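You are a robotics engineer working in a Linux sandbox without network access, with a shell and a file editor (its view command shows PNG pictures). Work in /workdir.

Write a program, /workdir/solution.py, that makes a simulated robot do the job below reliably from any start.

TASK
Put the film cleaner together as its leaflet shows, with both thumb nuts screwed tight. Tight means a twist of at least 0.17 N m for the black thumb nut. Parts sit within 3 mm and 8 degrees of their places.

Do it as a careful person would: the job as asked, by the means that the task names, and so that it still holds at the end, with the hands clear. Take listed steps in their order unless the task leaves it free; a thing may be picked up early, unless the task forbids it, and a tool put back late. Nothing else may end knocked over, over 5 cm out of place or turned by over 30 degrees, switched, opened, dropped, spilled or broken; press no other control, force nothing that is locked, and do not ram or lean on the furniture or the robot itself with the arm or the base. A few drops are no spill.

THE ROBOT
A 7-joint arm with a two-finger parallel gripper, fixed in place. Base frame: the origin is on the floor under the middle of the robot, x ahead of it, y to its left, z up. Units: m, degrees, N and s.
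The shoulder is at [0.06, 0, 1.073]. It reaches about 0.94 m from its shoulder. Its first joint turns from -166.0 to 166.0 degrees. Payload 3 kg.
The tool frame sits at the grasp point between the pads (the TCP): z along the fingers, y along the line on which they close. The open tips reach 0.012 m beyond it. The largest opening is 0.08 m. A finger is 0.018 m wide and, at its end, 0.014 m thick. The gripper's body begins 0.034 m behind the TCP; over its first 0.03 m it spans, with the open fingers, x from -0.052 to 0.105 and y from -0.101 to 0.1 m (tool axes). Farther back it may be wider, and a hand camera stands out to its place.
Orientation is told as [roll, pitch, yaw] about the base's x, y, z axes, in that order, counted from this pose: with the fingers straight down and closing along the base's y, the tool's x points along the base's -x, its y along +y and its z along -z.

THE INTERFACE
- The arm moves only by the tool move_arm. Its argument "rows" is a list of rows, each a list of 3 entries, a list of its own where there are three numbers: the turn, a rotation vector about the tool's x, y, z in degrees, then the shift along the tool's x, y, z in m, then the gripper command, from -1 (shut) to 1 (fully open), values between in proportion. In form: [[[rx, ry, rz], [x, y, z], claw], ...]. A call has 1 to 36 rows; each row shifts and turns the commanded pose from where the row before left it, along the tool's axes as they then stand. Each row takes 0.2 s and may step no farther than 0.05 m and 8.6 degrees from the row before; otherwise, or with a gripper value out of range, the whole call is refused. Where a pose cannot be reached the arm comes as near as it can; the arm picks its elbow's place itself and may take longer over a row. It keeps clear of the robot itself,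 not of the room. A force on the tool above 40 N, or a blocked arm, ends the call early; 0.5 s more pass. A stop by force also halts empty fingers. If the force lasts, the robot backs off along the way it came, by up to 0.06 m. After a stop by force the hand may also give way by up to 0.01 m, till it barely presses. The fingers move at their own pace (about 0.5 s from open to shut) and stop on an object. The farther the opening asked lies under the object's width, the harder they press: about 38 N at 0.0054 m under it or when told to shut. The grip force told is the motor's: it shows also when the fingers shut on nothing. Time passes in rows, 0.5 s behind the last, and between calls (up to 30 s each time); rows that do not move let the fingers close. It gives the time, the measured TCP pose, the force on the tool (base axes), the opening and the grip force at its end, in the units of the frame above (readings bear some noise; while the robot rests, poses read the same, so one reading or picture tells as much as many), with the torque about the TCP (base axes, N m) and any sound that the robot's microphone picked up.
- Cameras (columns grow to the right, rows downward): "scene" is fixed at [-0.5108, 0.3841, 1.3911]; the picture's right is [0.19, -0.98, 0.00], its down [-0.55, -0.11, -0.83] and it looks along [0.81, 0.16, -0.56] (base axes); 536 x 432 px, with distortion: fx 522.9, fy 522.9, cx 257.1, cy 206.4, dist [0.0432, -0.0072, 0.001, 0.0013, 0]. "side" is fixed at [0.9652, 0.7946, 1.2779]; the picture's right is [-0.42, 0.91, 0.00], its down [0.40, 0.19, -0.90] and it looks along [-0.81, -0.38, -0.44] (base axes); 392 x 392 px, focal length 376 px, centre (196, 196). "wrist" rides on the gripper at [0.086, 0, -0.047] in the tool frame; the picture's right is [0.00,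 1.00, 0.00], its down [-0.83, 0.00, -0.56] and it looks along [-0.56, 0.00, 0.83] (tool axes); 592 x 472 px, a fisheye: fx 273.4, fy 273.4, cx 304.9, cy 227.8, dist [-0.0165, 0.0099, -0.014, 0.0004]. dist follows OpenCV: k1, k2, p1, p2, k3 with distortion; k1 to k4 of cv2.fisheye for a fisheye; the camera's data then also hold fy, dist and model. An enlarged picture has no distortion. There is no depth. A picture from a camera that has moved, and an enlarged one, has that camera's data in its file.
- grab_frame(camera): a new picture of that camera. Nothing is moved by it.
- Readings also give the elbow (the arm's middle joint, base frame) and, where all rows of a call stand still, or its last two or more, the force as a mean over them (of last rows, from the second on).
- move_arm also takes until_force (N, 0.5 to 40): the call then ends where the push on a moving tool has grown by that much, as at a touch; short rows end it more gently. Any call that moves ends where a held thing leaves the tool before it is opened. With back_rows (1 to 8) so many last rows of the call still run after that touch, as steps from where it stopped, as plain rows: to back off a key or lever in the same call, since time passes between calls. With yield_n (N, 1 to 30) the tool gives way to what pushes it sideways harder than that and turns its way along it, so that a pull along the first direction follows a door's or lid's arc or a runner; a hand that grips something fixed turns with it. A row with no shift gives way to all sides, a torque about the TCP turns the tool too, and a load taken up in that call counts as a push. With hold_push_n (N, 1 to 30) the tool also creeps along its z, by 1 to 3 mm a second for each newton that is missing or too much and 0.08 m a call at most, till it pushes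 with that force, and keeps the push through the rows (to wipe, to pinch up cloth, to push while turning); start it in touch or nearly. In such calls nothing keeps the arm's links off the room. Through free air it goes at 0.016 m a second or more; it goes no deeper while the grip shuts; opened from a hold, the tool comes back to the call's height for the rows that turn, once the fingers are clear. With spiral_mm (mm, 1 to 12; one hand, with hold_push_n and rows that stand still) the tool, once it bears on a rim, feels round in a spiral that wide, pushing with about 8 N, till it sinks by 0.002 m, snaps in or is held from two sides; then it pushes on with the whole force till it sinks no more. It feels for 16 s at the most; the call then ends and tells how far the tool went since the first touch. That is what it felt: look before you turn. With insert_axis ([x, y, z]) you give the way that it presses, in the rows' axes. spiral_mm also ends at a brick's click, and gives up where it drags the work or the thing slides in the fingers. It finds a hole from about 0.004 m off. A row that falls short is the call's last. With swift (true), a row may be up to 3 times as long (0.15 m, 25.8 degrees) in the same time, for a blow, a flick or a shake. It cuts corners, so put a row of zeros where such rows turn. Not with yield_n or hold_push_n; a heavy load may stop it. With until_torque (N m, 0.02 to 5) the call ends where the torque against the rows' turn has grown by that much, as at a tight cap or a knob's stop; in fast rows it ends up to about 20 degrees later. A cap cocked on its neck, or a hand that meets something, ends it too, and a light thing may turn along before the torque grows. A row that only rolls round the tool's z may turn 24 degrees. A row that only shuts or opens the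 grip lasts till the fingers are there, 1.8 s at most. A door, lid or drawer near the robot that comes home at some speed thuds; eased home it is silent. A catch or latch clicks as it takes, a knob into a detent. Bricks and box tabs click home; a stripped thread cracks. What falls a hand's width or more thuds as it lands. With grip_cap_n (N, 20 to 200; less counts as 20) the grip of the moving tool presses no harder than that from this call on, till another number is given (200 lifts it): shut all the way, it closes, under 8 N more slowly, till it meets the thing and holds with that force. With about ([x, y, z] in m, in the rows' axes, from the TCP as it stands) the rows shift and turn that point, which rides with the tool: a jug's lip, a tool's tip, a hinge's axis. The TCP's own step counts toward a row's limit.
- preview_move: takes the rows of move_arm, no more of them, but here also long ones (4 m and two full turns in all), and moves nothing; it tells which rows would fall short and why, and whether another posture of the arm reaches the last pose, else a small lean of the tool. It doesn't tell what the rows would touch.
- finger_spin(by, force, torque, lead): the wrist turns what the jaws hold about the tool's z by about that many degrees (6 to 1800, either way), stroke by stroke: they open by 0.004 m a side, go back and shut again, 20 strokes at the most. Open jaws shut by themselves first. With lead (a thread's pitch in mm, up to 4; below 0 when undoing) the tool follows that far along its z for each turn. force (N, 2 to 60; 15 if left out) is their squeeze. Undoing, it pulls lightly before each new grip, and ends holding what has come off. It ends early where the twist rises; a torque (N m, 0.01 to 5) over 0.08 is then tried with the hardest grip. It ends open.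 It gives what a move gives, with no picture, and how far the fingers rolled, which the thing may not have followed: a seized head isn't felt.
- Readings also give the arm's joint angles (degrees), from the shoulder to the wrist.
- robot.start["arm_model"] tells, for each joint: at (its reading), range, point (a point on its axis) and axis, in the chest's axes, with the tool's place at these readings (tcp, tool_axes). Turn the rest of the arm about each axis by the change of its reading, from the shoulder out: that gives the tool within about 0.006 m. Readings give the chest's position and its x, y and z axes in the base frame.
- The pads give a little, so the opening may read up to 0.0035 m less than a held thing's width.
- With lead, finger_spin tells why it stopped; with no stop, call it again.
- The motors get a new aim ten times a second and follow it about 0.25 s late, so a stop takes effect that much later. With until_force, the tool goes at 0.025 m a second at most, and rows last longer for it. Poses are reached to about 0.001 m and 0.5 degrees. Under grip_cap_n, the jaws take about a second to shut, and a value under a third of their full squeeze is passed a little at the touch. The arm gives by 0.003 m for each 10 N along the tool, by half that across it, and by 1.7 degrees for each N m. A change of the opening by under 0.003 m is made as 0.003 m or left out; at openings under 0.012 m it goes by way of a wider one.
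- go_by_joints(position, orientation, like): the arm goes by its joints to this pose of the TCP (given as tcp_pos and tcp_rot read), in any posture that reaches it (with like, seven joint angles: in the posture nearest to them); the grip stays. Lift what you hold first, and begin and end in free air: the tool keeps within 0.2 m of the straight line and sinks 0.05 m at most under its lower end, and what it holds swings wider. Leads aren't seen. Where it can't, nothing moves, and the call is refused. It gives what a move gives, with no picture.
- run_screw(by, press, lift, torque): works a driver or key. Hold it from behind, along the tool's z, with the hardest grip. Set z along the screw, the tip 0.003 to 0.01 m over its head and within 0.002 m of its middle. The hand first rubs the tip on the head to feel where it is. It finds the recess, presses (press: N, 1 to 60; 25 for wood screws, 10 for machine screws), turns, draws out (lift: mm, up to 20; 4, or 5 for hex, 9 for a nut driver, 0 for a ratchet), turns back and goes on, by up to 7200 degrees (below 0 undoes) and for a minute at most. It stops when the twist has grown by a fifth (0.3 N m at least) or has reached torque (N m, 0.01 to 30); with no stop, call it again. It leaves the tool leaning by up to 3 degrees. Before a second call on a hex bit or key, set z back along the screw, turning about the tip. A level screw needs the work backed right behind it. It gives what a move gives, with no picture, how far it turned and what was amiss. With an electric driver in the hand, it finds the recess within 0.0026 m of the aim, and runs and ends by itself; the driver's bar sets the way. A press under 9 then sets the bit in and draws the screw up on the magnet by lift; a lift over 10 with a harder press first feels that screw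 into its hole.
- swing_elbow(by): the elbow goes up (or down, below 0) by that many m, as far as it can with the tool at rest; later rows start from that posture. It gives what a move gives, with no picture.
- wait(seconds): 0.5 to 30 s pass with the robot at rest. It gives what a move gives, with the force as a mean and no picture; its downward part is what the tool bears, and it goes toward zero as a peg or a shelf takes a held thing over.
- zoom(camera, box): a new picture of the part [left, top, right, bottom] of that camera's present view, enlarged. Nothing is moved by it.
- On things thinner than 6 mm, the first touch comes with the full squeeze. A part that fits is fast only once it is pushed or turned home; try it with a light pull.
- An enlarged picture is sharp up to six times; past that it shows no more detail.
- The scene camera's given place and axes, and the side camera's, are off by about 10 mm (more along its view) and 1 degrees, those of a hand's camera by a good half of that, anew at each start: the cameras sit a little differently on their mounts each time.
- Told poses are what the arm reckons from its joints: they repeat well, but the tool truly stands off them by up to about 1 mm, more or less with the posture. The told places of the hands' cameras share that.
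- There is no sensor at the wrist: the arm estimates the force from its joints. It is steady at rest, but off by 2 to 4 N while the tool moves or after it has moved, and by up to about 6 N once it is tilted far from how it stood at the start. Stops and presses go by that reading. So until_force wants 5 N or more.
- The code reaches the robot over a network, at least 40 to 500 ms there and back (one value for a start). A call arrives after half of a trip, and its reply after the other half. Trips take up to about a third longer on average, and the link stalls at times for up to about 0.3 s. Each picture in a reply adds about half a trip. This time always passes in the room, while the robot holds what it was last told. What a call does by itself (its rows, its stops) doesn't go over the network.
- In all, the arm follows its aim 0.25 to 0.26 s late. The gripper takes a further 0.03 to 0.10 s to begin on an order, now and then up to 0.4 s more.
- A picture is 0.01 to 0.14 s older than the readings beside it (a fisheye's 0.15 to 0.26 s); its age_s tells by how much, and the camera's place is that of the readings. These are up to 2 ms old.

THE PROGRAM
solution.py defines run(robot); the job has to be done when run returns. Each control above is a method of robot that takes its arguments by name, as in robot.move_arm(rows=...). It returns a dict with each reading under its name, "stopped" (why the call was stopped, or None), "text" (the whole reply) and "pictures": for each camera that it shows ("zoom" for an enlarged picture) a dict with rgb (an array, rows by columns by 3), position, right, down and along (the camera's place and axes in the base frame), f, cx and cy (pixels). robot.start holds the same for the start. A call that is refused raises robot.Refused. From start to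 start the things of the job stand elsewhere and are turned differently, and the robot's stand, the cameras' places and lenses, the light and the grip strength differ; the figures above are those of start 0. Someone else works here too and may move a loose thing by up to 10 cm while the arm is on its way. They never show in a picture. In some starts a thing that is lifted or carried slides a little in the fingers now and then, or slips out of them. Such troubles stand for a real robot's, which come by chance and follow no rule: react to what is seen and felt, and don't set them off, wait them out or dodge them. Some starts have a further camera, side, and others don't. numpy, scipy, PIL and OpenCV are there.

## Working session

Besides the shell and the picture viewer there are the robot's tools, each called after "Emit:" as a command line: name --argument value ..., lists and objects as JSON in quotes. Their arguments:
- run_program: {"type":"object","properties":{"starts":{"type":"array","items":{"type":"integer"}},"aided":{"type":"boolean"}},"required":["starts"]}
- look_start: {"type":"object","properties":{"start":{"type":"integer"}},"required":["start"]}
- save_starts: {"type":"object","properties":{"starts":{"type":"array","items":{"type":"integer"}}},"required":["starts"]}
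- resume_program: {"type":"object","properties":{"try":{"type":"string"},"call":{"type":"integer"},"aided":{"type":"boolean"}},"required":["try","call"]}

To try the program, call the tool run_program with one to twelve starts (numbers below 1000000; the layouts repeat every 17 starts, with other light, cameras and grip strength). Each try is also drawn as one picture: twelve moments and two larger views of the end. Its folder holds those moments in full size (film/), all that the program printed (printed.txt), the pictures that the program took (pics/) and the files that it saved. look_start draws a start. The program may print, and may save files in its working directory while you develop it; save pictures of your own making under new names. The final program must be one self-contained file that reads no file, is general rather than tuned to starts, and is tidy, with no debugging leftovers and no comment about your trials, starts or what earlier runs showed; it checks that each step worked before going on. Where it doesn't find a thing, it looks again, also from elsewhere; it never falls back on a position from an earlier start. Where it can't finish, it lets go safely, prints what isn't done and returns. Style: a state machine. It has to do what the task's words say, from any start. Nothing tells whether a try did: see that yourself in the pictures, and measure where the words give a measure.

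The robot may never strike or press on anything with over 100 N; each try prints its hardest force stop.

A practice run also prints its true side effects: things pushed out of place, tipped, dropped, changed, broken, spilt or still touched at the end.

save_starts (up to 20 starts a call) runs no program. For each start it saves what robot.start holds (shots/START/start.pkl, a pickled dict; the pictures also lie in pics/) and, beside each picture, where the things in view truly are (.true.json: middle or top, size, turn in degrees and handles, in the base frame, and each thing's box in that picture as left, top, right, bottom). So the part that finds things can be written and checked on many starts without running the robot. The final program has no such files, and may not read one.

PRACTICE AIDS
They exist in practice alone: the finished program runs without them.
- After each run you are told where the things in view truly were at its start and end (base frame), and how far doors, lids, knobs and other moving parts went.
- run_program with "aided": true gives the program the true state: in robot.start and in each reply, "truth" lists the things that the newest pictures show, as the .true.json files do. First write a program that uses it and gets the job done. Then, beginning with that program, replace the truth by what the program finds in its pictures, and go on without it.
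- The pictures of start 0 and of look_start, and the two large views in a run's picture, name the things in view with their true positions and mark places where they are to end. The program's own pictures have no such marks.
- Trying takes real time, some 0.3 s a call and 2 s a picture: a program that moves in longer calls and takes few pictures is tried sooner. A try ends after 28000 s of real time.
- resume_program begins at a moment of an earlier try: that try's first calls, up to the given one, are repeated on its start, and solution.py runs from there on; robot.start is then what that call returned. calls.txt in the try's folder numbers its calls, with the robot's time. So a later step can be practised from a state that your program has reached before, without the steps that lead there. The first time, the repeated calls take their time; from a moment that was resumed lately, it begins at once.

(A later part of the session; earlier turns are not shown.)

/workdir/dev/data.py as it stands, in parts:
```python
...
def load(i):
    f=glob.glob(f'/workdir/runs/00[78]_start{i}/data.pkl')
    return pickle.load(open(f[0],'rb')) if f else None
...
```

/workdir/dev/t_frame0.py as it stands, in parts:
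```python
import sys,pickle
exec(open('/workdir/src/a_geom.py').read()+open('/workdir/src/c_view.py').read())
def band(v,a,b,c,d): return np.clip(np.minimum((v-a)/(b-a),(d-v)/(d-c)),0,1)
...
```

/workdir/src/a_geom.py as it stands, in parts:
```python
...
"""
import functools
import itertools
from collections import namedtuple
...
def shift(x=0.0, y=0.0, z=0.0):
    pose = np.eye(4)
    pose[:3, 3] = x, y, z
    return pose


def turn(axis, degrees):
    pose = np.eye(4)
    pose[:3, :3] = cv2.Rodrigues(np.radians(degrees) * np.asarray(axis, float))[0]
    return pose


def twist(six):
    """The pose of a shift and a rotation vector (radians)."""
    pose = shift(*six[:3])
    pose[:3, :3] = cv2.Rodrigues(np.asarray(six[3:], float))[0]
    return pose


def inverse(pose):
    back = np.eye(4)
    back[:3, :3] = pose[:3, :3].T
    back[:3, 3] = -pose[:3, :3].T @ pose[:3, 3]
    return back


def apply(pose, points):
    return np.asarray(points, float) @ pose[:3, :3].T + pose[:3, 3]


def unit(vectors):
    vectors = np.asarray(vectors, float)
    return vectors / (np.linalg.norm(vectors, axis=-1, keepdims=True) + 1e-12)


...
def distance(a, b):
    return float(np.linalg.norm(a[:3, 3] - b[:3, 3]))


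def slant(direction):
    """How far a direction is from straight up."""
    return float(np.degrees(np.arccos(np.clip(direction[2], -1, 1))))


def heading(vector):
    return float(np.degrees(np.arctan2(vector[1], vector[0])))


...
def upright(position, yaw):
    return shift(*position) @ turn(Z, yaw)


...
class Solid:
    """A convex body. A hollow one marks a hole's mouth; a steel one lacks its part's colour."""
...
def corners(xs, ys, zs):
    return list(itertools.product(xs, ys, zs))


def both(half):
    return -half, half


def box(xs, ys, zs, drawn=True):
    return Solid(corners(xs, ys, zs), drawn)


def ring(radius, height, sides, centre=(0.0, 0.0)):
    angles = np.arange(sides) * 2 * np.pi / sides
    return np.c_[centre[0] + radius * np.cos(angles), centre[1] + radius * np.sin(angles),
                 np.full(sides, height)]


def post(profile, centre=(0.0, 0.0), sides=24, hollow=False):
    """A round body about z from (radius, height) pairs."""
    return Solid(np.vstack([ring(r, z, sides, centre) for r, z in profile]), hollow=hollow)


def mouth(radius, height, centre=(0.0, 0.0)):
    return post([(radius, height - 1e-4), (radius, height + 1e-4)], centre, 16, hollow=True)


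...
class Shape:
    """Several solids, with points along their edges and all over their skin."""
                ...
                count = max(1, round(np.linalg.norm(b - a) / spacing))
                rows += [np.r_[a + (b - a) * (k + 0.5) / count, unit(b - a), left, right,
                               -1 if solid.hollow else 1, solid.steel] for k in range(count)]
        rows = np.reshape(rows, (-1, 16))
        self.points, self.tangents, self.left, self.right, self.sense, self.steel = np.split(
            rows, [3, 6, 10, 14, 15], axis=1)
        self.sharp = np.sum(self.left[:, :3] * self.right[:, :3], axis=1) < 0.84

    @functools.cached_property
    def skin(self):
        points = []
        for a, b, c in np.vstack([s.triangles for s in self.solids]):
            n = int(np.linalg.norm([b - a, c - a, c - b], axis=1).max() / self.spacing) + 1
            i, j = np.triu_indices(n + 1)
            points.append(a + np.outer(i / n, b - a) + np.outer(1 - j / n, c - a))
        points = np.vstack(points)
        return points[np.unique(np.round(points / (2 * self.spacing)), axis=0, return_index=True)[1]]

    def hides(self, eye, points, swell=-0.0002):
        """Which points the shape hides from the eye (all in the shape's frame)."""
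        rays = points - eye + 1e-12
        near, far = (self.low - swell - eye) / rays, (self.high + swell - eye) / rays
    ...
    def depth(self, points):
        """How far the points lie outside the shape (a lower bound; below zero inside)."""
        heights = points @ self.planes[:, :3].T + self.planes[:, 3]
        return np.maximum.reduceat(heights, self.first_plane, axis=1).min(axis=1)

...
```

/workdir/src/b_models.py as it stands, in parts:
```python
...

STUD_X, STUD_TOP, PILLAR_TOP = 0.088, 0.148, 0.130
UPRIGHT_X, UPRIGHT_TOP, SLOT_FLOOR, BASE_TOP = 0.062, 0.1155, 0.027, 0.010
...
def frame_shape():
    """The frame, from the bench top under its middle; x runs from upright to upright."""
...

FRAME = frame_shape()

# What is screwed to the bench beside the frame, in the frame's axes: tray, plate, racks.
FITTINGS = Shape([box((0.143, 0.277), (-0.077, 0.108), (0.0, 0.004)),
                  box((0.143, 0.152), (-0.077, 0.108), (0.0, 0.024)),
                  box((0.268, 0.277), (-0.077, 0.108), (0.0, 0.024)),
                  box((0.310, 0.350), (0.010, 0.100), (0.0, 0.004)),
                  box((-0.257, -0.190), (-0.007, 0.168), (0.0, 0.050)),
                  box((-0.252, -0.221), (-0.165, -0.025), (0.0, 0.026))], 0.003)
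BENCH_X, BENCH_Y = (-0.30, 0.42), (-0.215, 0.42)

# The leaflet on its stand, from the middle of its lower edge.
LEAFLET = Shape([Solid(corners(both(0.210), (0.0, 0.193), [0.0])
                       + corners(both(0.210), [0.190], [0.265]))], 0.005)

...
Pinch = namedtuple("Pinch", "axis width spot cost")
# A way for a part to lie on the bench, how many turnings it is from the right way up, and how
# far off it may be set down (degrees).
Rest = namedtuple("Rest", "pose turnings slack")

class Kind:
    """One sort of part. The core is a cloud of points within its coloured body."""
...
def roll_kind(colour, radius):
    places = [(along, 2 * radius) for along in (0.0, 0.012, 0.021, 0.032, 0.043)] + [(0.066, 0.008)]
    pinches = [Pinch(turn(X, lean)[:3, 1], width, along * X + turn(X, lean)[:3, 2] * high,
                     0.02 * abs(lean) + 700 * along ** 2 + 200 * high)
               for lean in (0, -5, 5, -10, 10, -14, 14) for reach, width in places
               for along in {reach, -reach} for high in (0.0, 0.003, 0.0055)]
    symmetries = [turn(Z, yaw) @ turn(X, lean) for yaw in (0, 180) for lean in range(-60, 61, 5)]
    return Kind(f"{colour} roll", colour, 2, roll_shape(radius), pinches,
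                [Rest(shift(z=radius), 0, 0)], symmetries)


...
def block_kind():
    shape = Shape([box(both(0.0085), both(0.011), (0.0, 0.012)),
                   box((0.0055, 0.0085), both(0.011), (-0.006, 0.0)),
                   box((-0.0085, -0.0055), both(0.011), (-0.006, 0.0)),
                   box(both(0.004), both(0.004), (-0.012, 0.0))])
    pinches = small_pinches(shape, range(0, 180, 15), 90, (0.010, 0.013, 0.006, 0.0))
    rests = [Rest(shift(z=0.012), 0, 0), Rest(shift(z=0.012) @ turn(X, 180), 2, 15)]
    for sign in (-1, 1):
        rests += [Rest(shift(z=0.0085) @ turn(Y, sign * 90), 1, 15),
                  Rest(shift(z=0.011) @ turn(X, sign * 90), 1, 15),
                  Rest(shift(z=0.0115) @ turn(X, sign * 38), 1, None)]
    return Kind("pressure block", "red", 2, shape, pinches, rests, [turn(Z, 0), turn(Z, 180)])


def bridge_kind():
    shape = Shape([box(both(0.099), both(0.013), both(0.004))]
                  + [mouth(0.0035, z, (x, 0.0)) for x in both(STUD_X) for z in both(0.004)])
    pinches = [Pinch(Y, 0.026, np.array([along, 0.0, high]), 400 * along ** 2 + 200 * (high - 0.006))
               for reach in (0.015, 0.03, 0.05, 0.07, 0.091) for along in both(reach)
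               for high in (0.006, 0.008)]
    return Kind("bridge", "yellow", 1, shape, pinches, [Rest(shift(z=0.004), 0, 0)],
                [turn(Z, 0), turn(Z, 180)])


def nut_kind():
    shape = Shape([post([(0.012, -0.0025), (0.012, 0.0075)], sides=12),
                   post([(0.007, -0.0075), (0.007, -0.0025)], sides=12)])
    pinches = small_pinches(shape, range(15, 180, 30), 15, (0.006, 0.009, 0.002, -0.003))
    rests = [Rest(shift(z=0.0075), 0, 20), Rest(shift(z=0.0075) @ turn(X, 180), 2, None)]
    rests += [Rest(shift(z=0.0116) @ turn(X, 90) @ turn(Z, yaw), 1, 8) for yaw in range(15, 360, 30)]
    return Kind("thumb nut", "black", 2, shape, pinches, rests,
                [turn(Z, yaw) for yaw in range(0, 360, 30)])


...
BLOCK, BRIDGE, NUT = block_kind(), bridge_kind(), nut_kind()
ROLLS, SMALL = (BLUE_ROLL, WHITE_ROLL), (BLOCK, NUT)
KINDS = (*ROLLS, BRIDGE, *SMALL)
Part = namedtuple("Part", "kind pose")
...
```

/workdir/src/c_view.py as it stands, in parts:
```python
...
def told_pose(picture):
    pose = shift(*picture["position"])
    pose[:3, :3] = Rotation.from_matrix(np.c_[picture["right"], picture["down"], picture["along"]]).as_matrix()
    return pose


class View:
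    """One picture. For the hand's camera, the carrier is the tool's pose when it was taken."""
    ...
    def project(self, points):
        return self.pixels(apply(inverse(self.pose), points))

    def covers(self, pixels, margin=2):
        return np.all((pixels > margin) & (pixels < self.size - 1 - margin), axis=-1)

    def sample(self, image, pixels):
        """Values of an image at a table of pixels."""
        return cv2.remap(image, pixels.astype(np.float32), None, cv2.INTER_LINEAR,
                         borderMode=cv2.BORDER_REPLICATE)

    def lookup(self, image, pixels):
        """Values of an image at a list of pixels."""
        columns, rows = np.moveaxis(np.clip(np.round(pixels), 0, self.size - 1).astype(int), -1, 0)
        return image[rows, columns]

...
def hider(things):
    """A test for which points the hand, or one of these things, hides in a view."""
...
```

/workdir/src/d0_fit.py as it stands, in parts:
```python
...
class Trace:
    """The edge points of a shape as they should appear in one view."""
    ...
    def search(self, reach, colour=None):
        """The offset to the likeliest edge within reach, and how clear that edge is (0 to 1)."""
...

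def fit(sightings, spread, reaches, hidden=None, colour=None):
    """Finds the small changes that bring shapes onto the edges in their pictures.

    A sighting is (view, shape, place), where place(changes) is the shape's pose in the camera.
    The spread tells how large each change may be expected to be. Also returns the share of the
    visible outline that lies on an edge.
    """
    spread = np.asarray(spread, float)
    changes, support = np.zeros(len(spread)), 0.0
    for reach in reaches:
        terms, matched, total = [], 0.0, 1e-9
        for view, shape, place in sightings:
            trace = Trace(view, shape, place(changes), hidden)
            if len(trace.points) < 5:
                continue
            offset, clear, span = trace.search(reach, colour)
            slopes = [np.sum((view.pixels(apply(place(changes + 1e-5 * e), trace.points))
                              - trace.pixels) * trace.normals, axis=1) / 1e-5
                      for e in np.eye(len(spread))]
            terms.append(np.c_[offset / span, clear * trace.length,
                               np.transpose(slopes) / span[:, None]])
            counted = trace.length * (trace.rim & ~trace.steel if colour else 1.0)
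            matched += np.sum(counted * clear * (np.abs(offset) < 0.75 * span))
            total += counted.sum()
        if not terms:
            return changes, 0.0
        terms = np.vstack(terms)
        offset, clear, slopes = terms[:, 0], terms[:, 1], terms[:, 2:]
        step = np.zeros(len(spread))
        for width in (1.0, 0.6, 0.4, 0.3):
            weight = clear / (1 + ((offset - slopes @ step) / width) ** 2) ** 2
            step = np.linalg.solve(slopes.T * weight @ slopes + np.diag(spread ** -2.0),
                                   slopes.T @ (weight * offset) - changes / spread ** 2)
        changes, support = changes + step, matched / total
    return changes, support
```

```bash
cd /workdir && cat > src/d1_find.py <<'EOF'


# ---------------------------------------------------------------- finding things

# A part as the pictures show it, and how well they bear it out (0 to 1).
Find = namedtuple("Find", "part score")
SURE = 0.45

# Where loose parts are sought, in the frame's axes: low over the bench, and all over the frame.
VOXELS = np.vstack([grid((-0.20, 0.46), (-0.25, 0.38), 0.004, np.arange(0.006, 0.04, 0.005)),
                    grid(both(0.13), both(0.09), 0.004, np.arange(0.041, 0.17, 0.005))])


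def bodies(parts):
    return [(part.kind.shape, part.pose) for part in parts]


def spot_frame(view, middle, half, step, yaws):
    """The best place for the frame's base plate, by its colour, and how well it stands out."""
    ticks = np.arange(-half, half, step)
    xs, ys = np.meshgrid(middle[0] + ticks, middle[1] + ticks)
    pixels = view.project(np.stack([xs, ys, np.full_like(xs, BENCH_HEIGHT + BASE_TOP)], -1))
    slate = view.sample(view.member("slate"), pixels) * view.covers(pixels)
    ticks = np.arange(-round(0.144 / step), round(0.144 / step) + 1) * step
    offsets = np.stack(np.meshgrid(ticks, ticks), -1)
    options = []
    for yaw in yaws:
        outside = np.max(np.abs(offsets @ turn(Z, yaw)[:2, :2]) - FRAME.high[:2], axis=2)
        plate, border = outside < 0, (outside > 0.002) & (outside < 0.025)
        response = cv2.filter2D(slate, -1, (plate / plate.sum() - border / border.sum()).astype(np.float32))
        best = np.unravel_index(response.argmax(), response.shape)
        options.append((response[best], upright([xs[best], ys[best], BENCH_HEIGHT], yaw)))
    return max(options, key=lambda option: option[0])


def find_leaflet(views, frame):
    """Where the leaflet stands, by the white margin along its lower edge and its sides."""
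    along, up = np.linspace(-0.2, 0.2, 40), np.linspace(0.01, 0.1, 10)[:, None] * unit(LEAFLET_SLOPE)
    margin = np.vstack([np.outer(along, X) + 0.005 * unit(LEAFLET_SLOPE), up + 0.205 * X, up - 0.205 * X])
    beside = np.vstack([np.outer(along, X) - 0.005 * Y, up + 0.216 * X, up - 0.216 * X])

    def contrast(pose):
        total = 0.0
        for view in views:
            inner, outer = (view.project(apply(frame @ pose, points)) for points in (margin, beside))
            paper = view.member("paper")
            total += np.sum((view.lookup(paper, inner) - view.lookup(paper, outer)) * view.covers(inner))
        return total / len(views) / len(margin)

    pose = shift(0.08, 0.22)
    for step in (0.004, 0.001):
        pose = max((pose @ shift(y=k * step) @ turn(Z, 400 * step * j)
                    for k in range(-22, 23) for j in range(-7, 8)), key=contrast)
        pose = max((pose @ shift(x=k * step) for k in range(-45, 46)), key=contrast)
    return frame @ pose, contrast(pose)


def align(views, shape, guess, hidden, reaches, spread, axes=None, colour=None):
    """Moves a shape from a guess to where the views show it.

    The spread gives the expected shifts (m) and turns (degrees) along the axes, the base's if none.
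    """
    pivot = shift(*guess[:3, 3])
    if axes is not None:
        pivot[:3, :3] = axes[:3, :3]
    local = inverse(pivot) @ guess
    sightings = [(view, shape, lambda changes, seen=inverse(view.pose) @ pivot: seen @ twist(changes) @ local)
                 for view in views]
    changes, support, detail = fit(sightings, [*spread[:3], *np.radians(spread[3:])], reaches, hidden, colour)
    return pivot @ twist(changes) @ local, support, detail


def filled(views, part, hidden):
    """How much of what should be seen of a part has its colour."""
    points = apply(part.pose, part.kind.core)
    values = []
    for view in views:
        pixels = view.project(points)
        pixels = pixels[view.covers(pixels) & ~hidden(view, points)]
        values.extend(view.lookup(view.member(part.kind.colour), pixels))
    return np.sum(values) / max(len(values), 0.2 * len(points))


def match(views, guess, hidden, reaches, spread=(0.01, 0.01, 0.01, 6, 6, 17), axes=None):
    """Finds a part near a guess. A roll keeps the guess's turn about its own axis."""
    kind = guess.kind
    pose, support, detail = align(views, kind.shape, guess.pose, hidden, reaches, spread, axes, kind.colour)
    if kind in ROLLS:
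        pose[:3, 1] = unit(np.cross(guess.pose[:3, 2], pose[:3, 0]))
        pose[:3, 2] = np.cross(pose[:3, 0], pose[:3, 1])
    part = Part(kind, pose)
    return Find(part, (0.8 * support + 0.2 * detail) * filled(views, part, hidden))


def best_of(finds):
    return max(finds, key=lambda find: find.score)


def long_guesses(kind, cloud):
    """Poses of a roll or the bridge along the fullest line through a cloud, and its points."""
    half, thick = kind.core[:, 0].max(), kind.shape.high[1] + 0.003
    ends = cloud[np.random.default_rng(0).integers(len(cloud), size=(150, 2))]
    middles, axes = ends.mean(axis=1), unit(ends[:, 1] - ends[:, 0])
    for _ in range(4):
        offsets = cloud - middles[:, None]
        along = np.einsum("ijk,ik->ij", offsets, axes)
        near = (np.abs(along) < half + 0.02) & (np.sum(offsets ** 2, axis=2) - along ** 2 < thick ** 2)
        near = near[np.argmax(near.sum(axis=1) * (np.abs(axes[:, 2]) < 0.9))]
        middles = cloud[near].mean(axis=0, keepdims=True)
        axes = np.linalg.svd(cloud[near] - middles, full_matrices=False)[2][:1]
    middle, axis = middles[0], axes[0]
    low, high = np.percentile((cloud[near] - middle) @ axis, [1, 99])
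    places = [(low + high) / 2] + ([low + half, high - half] if abs(high - low - 2 * half) > 0.012 else [])
    rolls = (0, 45, 90, -45) if kind is BRIDGE and middle[2] > BENCH_HEIGHT + 0.011 else (0,)
    return [upright(middle + place * axis, heading(axis)) @ turn(Y, slant(axis) - 90) @ turn(X, roll)
            for place in places for roll in rolls], near


def small_guesses(kind, cloud, views):
    """Poses of a block or nut where a cloud is most like a blob, and the points there."""
    contrast = 0.0
    for view in views:
        local, member = apply(inverse(view.pose), cloud)[:, None], view.member(kind.colour)
        inner, outer = (view.lookup(member, view.pixels(local + ring(radius, 0.0, 10))).mean(axis=1)
                        for radius in (0.005, 0.018))
        contrast += np.maximum(inner - outer, 0) ** 2 * view.covers(view.pixels(local[:, 0]))
    middle = cloud[np.argmax(contrast)]
    near = np.linalg.norm((cloud - middle) * [1, 1, 0.5], axis=1) < 0.016
    tips = [0] * 4 if kind is BLOCK else [90] * 4 + [0]
    return [upright(middle - 0.002 * Z, 45 * k) @ turn(X, tip) for k, tip in enumerate(tips)], near


def find_parts(views, frame, leaflet, seated):
    """The loose parts that the views agree on."""
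    voxels = apply(frame, VOXELS)
    pixels = [view.project(voxels).astype(np.float32) for view in views]
    inside = np.array([view.covers(spots) for view, spots in zip(views, pixels)])
    found = []
    for kind in KINDS:
        alike = [part for part in seated if part.kind is kind]
        wanted = kind.count - len(alike)
        if not wanted:
            continue
        hidden = hider([(FRAME, frame), (FITTINGS, frame)] + bodies(seated + [find.part for find in found]))
        before = hider([(LEAFLET, leaflet)] + bodies(alike))
        votes = inside * [view.lookup(view.member(kind.colour), spots) for view, spots in zip(views, pixels)]
        likely = np.flatnonzero(votes.sum(axis=0) > 1.2)
        cloud, votes = voxels[likely], votes[:, likely]
        seen = inside[:, likely] & [~hidden(view, cloud) & ~before(view, 2 * cloud - view.eye) for view in views]
        cloud = cloud[np.sum(votes * seen, axis=0) > np.maximum(1.2, 0.65 * seen.sum(axis=0))]
        finds = []
        for _ in range(wanted + (8 if kind is NUT else 3)):
            if len(cloud) < 8 or sum(find.score > 0.7 for find in finds) >= wanted:
                break
            guesses, near = small_guesses(kind, cloud, views) if kind in SMALL else long_guesses(kind, cloud)
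            rough = best_of(match(views, Part(kind, pose), hidden, (0.008, 0.006, 0.004)) for pose in guesses)
            find = match(views, rough.part, hidden, (0.004, 0.003, 0.002))
            if find.score > SURE:
                near |= kind.shape.depth(apply(inverse(find.part.pose), cloud)) < 0.006
            cloud = cloud[~near]
            twins = [other for other in finds if distance(find.part.pose, other.part.pose) < 0.014]
            finds = [other for other in finds if not any(other is twin for twin in twins)] + [best_of(twins + [find])]
        finds = [find for find in finds if find.score > 0.3
                 and all(distance(find.part.pose, part.pose) > 0.012 for part in alike)]
        found += sorted(finds, key=lambda find: -find.score)[:wanted]
    return [find.part for find in found]


def find_lie(views, part, hidden, floating):
    """Tries every way in which a block or nut can lie. Floating tells how far a pose is from rest."""
    kind = part.kind

    def judged(guess, reaches):
        find = match(views, guess, hidden, reaches, (0.006, 0.006, 0.006, 10, 10, 20))
        return Find(find.part, find.score - 30 * np.clip(floating(find.part) - 0.002, 0, 0.004))

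    guesses = [Part(kind, upright(part.pose[:3, 3], yaw) @ rest.pose) for rest in kind.rests for yaw in rest.yaws]
    rough = sorted((judged(guess, (0.006, 0.004, 0.003, 0.002)) for guess in guesses), key=lambda find: -find.score)
    return best_of(judged(find.part, (0.002, 0.001, 0.001, 0.0007)) for find in rough[:8])


class FingerEdges:
    """Some sharp edges of the fingers, which tie the camera's mount to the tool."""

    def __init__(self, gap):
        ends = np.vstack([(FINGER_EDGES + gap / 2 * Y) * [1, side, 1] for side in (-1, 1)])
        self.points = np.linspace(ends[:, 0], ends[:, 1], 14)[1:-1].reshape(-1, 3)
        self.tangents = np.tile(unit(ends[:, 1] - ends[:, 0]), (12, 1))

    def outline(self, eye):
        return self.points, self.tangents, np.zeros_like(self.points), np.zeros(len(self.points), bool)


class Camera:
    """The hand's camera. Its true mount and the tint of the bench are measured on the job."""

    def __init__(self, robot, arm):
        self.robot, self.arm = robot, arm
        picture = robot.start["pictures"]["wrist"]
        self.mount = self.told_mount = inverse(arm.pose) @ told_pose(picture)
        self.lens = View(picture, self)
        self.bench = self.bench_tint = None

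    def wide(self):
        return View(self.robot.grab_frame(camera="wrist")["pictures"]["wrist"], self, self.arm.gap)

    def close(self, points, margin=0.012):
        """An enlarged picture of where these points are, as far as they are in view."""
        local = apply(inverse(self.arm.pose @ self.mount), points)
        pixels = self.lens.pixels(local[:, None] + ring(margin, 0.0, 8)).reshape(-1, 2)
        pixels = pixels[self.lens.covers(pixels)]
        if len(pixels) < 8:
            return self.wide()
        middle = (pixels.min(axis=0) + pixels.max(axis=0)) / 2
        half = np.clip(np.ptp(pixels, axis=0).max() / 2, 40, 175)
        middle = np.clip(middle, half, self.lens.size - half)
        window = [int(edge) for edge in (*(middle - half), *(middle + half))]
        return View(self.robot.zoom(camera="wrist", box=window)["pictures"]["zoom"], self, self.arm.gap)

    def calibrate(self, frame, wides, closes, fingers):
        """Fits the mount and the frame's pose together. Returns that pose and its support."""
        mixed = wides[:2] + closes
        for views, weight, sink, reaches in ((wides, 0, 0.002, (12, 12, 8, 8, 6, 4, 4, 3, 2)),
                                             (mixed, 0, 0.005, (3, 2, 2, 1, 1, 0.7)),
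                                             (mixed, 8, 0.003, (2, 1.5, 1, 1, 0.7))):
            def moved(changes, frame=frame):
                return frame @ twist([*changes[6:9], 0, 0, changes[9]])

            sightings = [(view, FRAME, lambda changes, view=view: inverse(view.pose @ twist(changes[:6])) @ moved(changes))
                         for view in views]
            sightings += [(fingers, FingerEdges(fingers.gap), lambda changes: inverse(self.mount @ twist(changes[:6])))] * weight
            spread = [0.003] * 3 + [0.008] * 3 + [0.01, 0.01, sink, 0.03]
            changes, support, _ = fit(sightings, spread, np.array(reaches) / 1000)
            self.mount, frame = self.mount @ twist(changes[:6]), moved(changes)
        return frame, support

    def learn_bench(self, view, frame):
        self.bench = apply(frame, grid((-0.18, 0.40), (-0.20, 0.20), 0.005, [0.0]))
        pixels = view.project(self.bench)
        log = np.log(view.lookup(view.rgb, pixels[view.covers(pixels)]) + 8)
        self.bench_tint = np.median(log - log.mean(axis=1, keepdims=True), axis=0)
EOF
python - <<'EOF'
s=open('/workdir/src/d0_fit.py').read()
old=s[s.index('def fit('):]
new='''def fit(sightings, spread, reaches, hidden=None, colour=None):
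    """Finds the small changes that bring shapes onto the edges in their pictures.

    A sighting is (view, shape, place), where place(changes) is the shape's pose in the camera.
    The spread tells how large each change may be expected to be. Also returns which share of the
    coloured rim lies on an edge (of the whole outline, if no colour is given), and which of the rest.
    """
    spread = np.asarray(spread, float)
    changes = np.zeros(len(spread))
    for reach in reaches:
        terms = []
        for view, shape, place in sightings:
            trace = Trace(view, shape, place(changes), hidden)
            if len(trace.points) < 5:
                continue
            offset, clear, span = trace.search(reach, colour)
            slopes = [np.sum((view.pixels(apply(place(changes + 1e-5 * e), trace.points))
                              - trace.pixels) * trace.normals, axis=1) / 1e-5 / span
                      for e in np.eye(len(spread))]
            main = (trace.rim & ~trace.steel) | (colour is None)
            terms.append(np.column_stack([offset / span, clear, trace.length, main, *slopes]))
        if not terms:
            return changes, 0.0, 0.0
        offset, clear, length, main, *slopes = np.vstack(terms).T
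        slopes, step = np.array(slopes), np.zeros(len(spread))
        for width in (1.0, 0.6, 0.4, 0.3):
            weighted = slopes * clear * length / (1 + ((offset - step @ slopes) / width) ** 2) ** 2
            step = np.linalg.solve(weighted @ slopes.T + np.diag(spread ** -2.0),
                                   weighted @ offset - changes / spread ** 2)
        changes = changes + step
    matched = clear * (np.abs(offset - step @ slopes) < 0.75)
    return changes, *(matched @ share / (share.sum() + 1e-9) for share in (length * main, length * (1 - main)))
'''
s=s.replace(old,new)
open('/workdir/src/d0_fit.py','w').write(s)

s=open('/workdir/src/a_geom.py').read()
s=s.replace('''def both(half):''','''def grid(xs, ys, step, zs):
    return np.stack(np.meshgrid(np.arange(*xs, step), np.arange(*ys, step), zs), -1).reshape(-1, 3)


def both(half):''')
s=s.replace('''def post(profile, centre=(0.0, 0.0), sides=24, hollow=False):
    """A round body about z from (radius, height) pairs."""
    return Solid(np.vstack([ring(r, z, sides, centre) for r, z in profile]), hollow=hollow)


def mouth(radius, height, centre=(0.0, 0.0)):
    return post([(radius, height - 1e-4), (radius, height + 1e-4)], centre, 16, hollow=True)
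''','''def post(profile, centre=(0.0, 0.0), sides=24, **looks):
    """A round body about z from (radius, height) pairs."""
    return Solid(np.vstack([ring(r, z, sides, centre) for r, z in profile]), **looks)


def mouth(radius, height, centre=(0.0, 0.0), **looks):
    return post([(radius, height - 1e-4), (radius, height + 1e-4)], centre, 16, hollow=True, **looks)
''')
s=s.replace('''    @functools.cached_property
    def skin(self):''','''    @functools.cached_property
    def hull(self):
        return self.corners[ConvexHull(self.corners).vertices]

    @functools.cached_property
    def skin(self):''')
s=s.replace('import functools\n','import enum\nimport functools\n')
open('/workdir/src/a_geom.py','w').write(s.rstrip()+'\n')

s=open('/workdir/src/b_models.py').read()
s=s.replace("STUD_X, STUD_TOP, PILLAR_TOP =","BENCH_HEIGHT = 0.74\nSTUD_X, STUD_TOP, PILLAR_TOP =")
s=s.replace('''FRAME = frame_shape()
''','''FRAME = frame_shape()

# Ends of some edges on the finger at +y, with y counted from its pad's face.
FINGER_EDGES = np.array([[(8.90, 9.35, 8.56), (8.87, 9.44, -6.50)], [(10.4, 7.99, -6.39), (-6.86, 8.03, -6.31)],
                         [(6.31, 2.00, 11.09), (6.36, 9.05, 11.16)], [(8.88, 14.27, 8.35), (9.11, 14.26, -6.93)],
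                         [(8.85, 16.11, -6.81), (11.16, 25.1, -23.71)], [(-8.77, 1.0, -5.81), (-8.83, 7.71, -5.95)]]) / 1000
''')
s=s.replace('''BENCH_X, BENCH_Y = (-0.30, 0.42), (-0.215, 0.42)
''','''BENCH_FRONT, CRATES_X = -0.215, 0.58

# The room that the other work on the bench takes up, in the frame's axes.
NEIGHBOURS = Shape([box((-0.45, -0.27), (-0.17, 0.19), (0.0, 0.06)),
                    Solid(corners((-0.55, -0.20), (0.20, 0.39), [0.0]) + corners((-0.55, -0.20), [0.39], [0.265]))], 0.006)
''')
s=s.replace('''LEAFLET = Shape([Solid(corners(both(0.210), (0.0, 0.193), [0.0])
                       + corners(both(0.210), [0.190], [0.265]))], 0.005)''','''LEAFLET_SLOPE = np.array([0.0, 0.190, 0.265])
LEAFLET = Shape([Solid(corners(both(0.210), (0.0, 0.193), [0.0])
                       + corners(both(0.210), LEAFLET_SLOPE[1:2], LEAFLET_SLOPE[2:]))], 0.004)''')
s=s.replace('''# A way for a part to lie on the bench, how many turnings it is from the right way up, and how
# far off it may be set down (degrees).
Rest = namedtuple("Rest", "pose turnings slack")''','''# A way for a part to lie on the bench: how it is turned, a rank that grows with the work of getting
# it the right way up, how far off it may be set down (degrees), and the yaws that look different.
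Rest = namedtuple("Rest", "pose rank slack yaws")
HALF_ROUND, ALL_ROUND = range(0, 180, 30), range(0, 360, 30)''')
s=s.replace("[Rest(shift(z=radius), 0, 0)]","[Rest(np.eye(4), 0, 30, HALF_ROUND)]")
s=s.replace("[Rest(shift(z=0.004), 0, 0)]","[Rest(np.eye(4), 0, 0, HALF_ROUND)]")
a=s.index("    rests = [Rest(shift(z=0.012), 0, 0)"); b=s.index('    return Kind("pressure block"')
s=s[:a]+'''    rests = [Rest(np.eye(4), 0, 0, HALF_ROUND), Rest(turn(X, 180), 3, None, HALF_ROUND)]
    for sign, yaws in ((1, ALL_ROUND), (-1, ())):
        rests += [Rest(turn(Y, sign * 90), 1, 20, yaws), Rest(turn(X, sign * 40.6), 1, 0, yaws),
                  Rest(turn(X, sign * 90), 2, 20, yaws)]
'''+s[b:]
a=s.index("    rests = [Rest(shift(z=0.0075), 0, 20)"); b=s.index('    return Kind("thumb nut"')
s=s[:a]+'''    rests = [Rest(np.eye(4), 0, 20, (0, 10, 20)), Rest(turn(X, 180), 3, None, (0, 10, 20))]
    for yaw in range(15, 360, 30):
        yaws = ALL_ROUND if yaw == 15 else ()
        rests += [Rest(turn(X, 90) @ turn(Z, yaw), 2, 9, yaws), Rest(turn(X, 46) @ turn(Z, yaw), 1, None, yaws)]
'''+s[b:]
s=s.replace('''post([(0.007, -0.0075), (0.007, -0.0025)], sides=12)])''','''post([(0.007, -0.0075), (0.007, -0.0025)], sides=12)]
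                  + [mouth(0.0033, z, steel=True) for z in both(0.0075)])''')
s=s.replace('''    pinches = [Pinch(Y, 0.026, np.array([along, 0.0, high]), 400 * along ** 2 + 200 * (high - 0.006))
               for reach in (0.015, 0.03, 0.05, 0.07, 0.091) for along in both(reach)
               for high in (0.006, 0.008)]''','''    places = [along for reach in (0.015, 0.03, 0.05, 0.07, 0.091) for along in both(reach)]
    pinches = [Pinch(Y, 0.026, np.array([along, 0.0, high]), 400 * along ** 2 + 200 * (abs(high) - 0.006))
               for along in places for high in (0.006, 0.008)]
    pinches += [Pinch(turn(X, lean)[:3, 2], 0.008, np.array([along, aside, 0.0]), 1 + 400 * along ** 2)
                for along in places for aside in both(0.007) for lean in (0, -10, 10)]''')
s=s.replace('''    return Kind("bridge", "yellow", 1, shape, pinches, [Rest(np.eye(4), 0, 0, HALF_ROUND)],
                [turn(Z, 0), turn(Z, 180)])''','''    return Kind("bridge", "yellow", 1, shape, pinches, [Rest(np.eye(4), 0, 0, HALF_ROUND)],
                [turn(Z, 0), turn(Z, 180)])''')
open('/workdir/src/b_models.py','w').write(s)
EOF
grep -n "bridge_kind" -A16 src/b_models.py | head -30; python - <<'EOF'
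import pickle
d=pickle.load(open('/workdir/runs/007_start0/data.pkl','rb'))
for e in d['D']: print(e['tag'],{k:v for k,v in e['pic'].items() if k in('f','cx','cy','model')})
EOF
ls runs/011_start9/pics | head; df -h /workdir | tail -1
```

```text
139:def bridge_kind():
140-    shape = Shape([box(both(0.099), both(0.013), both(0.004))]
141-                  + [mouth(0.0035, z, (x, 0.0)) for x in both(STUD_X) for z in both(0.004)])
142-    places = [along for reach in (0.015, 0.03, 0.05, 0.07, 0.091) for along in both(reach)]
143-    pinches = [Pinch(Y, 0.026, np.array([along, 0.0, high]), 400 * along ** 2 + 200 * (abs(high) - 0.006))
144-               for along in places for high in (0.006, 0.008)]
145-    pinches += [Pinch(turn(X, lean)[:3, 2], 0.008, np.array([along, aside, 0.0]), 1 + 400 * along ** 2)
146-                for along in places for aside in both(0.007) for lean in (0, -10, 10)]
147-    return Kind("bridge", "yellow", 1, shape, pinches, [Rest(np.eye(4), 0, 0, HALF_ROUND)],
148-                [turn(Z, 0), turn(Z, 180)])
149-
150-
151-def nut_kind():
152-    shape = Shape([post([(0.012, -0.0025), (0.012, 0.0075)], sides=12),
153-                   post([(0.007, -0.0075), (0.007, -0.0025)], sides=12)]
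154-                  + [mouth(0.0033, z, steel=True) for z in both(0.0075)])
155-    pinches = small_pinches(shape, range(15, 180, 30), 15, (0.006, 0.009, 0.002, -0.003))
--
165:BLOCK, BRIDGE, NUT = block_kind(), bridge_kind(), nut_kind()
166-ROLLS, SMALL = (BLUE_ROLL, WHITE_ROLL), (BLOCK, NUT)
167-KINDS = (*ROLLS, BRIDGE, *SMALL)
168-
169-Part = namedtuple("Part", "kind pose")
170-
171-# The leaflet's steps: each part with its place on the frame.
172-STEPS = [Part(WHITE_ROLL, shift(z=0.031)), Part(BLUE_ROLL, shift(z=0.055)),
173-         Part(BLUE_ROLL, shift(z=0.077)), Part(WHITE_ROLL, shift(z=0.101)),
174-         Part(BLOCK, shift(-UPRIGHT_X, 0.0, 0.117)), Part(BLOCK, shift(UPRIGHT_X, 0.0, 0.117)),
175-         Part(BRIDGE, shift(z=PILLAR_TOP + 0.004)),
176-         Part(NUT, shift(-STUD_X, 0.0, 0.1455)), Part(NUT, shift(STUD_X, 0.0, 0.1455))]
s0 {'f': 273.4, 'cx': 304.9, 'cy': 227.8, 'model': 'fisheye'}
f0 {'f': 600.0, 'cx': 295.6, 'cy': -93.4}
f1 {'f': 395.3, 'cx': 295.6, 'cy': 53.3}
s1 {'f': 273.4, 'cx': 304.9, 'cy': 227.8, 'model': 'fisheye'}
s2 {'f': 273.4, 'cx': 304.9, 'cy': 227.8, 'model': 'fisheye'}
c0 {'f': 273.4, 'cx': 304.9, 'cy': 227.8, 'model': 'fisheye'}
c0z {'f': 556.2, 'cx': 295.6, 'cy': 386.1}
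c1 {'f': 273.4, 'cx': 304.9, 'cy': 227.8, 'model': 'fisheye'}
c1z {'f': 412.2, 'cx': 295.6, 'cy': 334.9}
c2 {'f': 273.4, 'cx': 304.9, 'cy': 227.8, 'model': 'fisheye'}
c2z {'f': 556.2, 'cx': 295.6, 'cy': 386.1}
000_scene.json
000_scene.png
000_side.json
000_side.png
000_wrist.json
000_wrist.png
002_wrist.json
002_wrist.png
011_wrist.json
011_wrist.png
/dev/vda        252G  2.0G   80G   3% /
```

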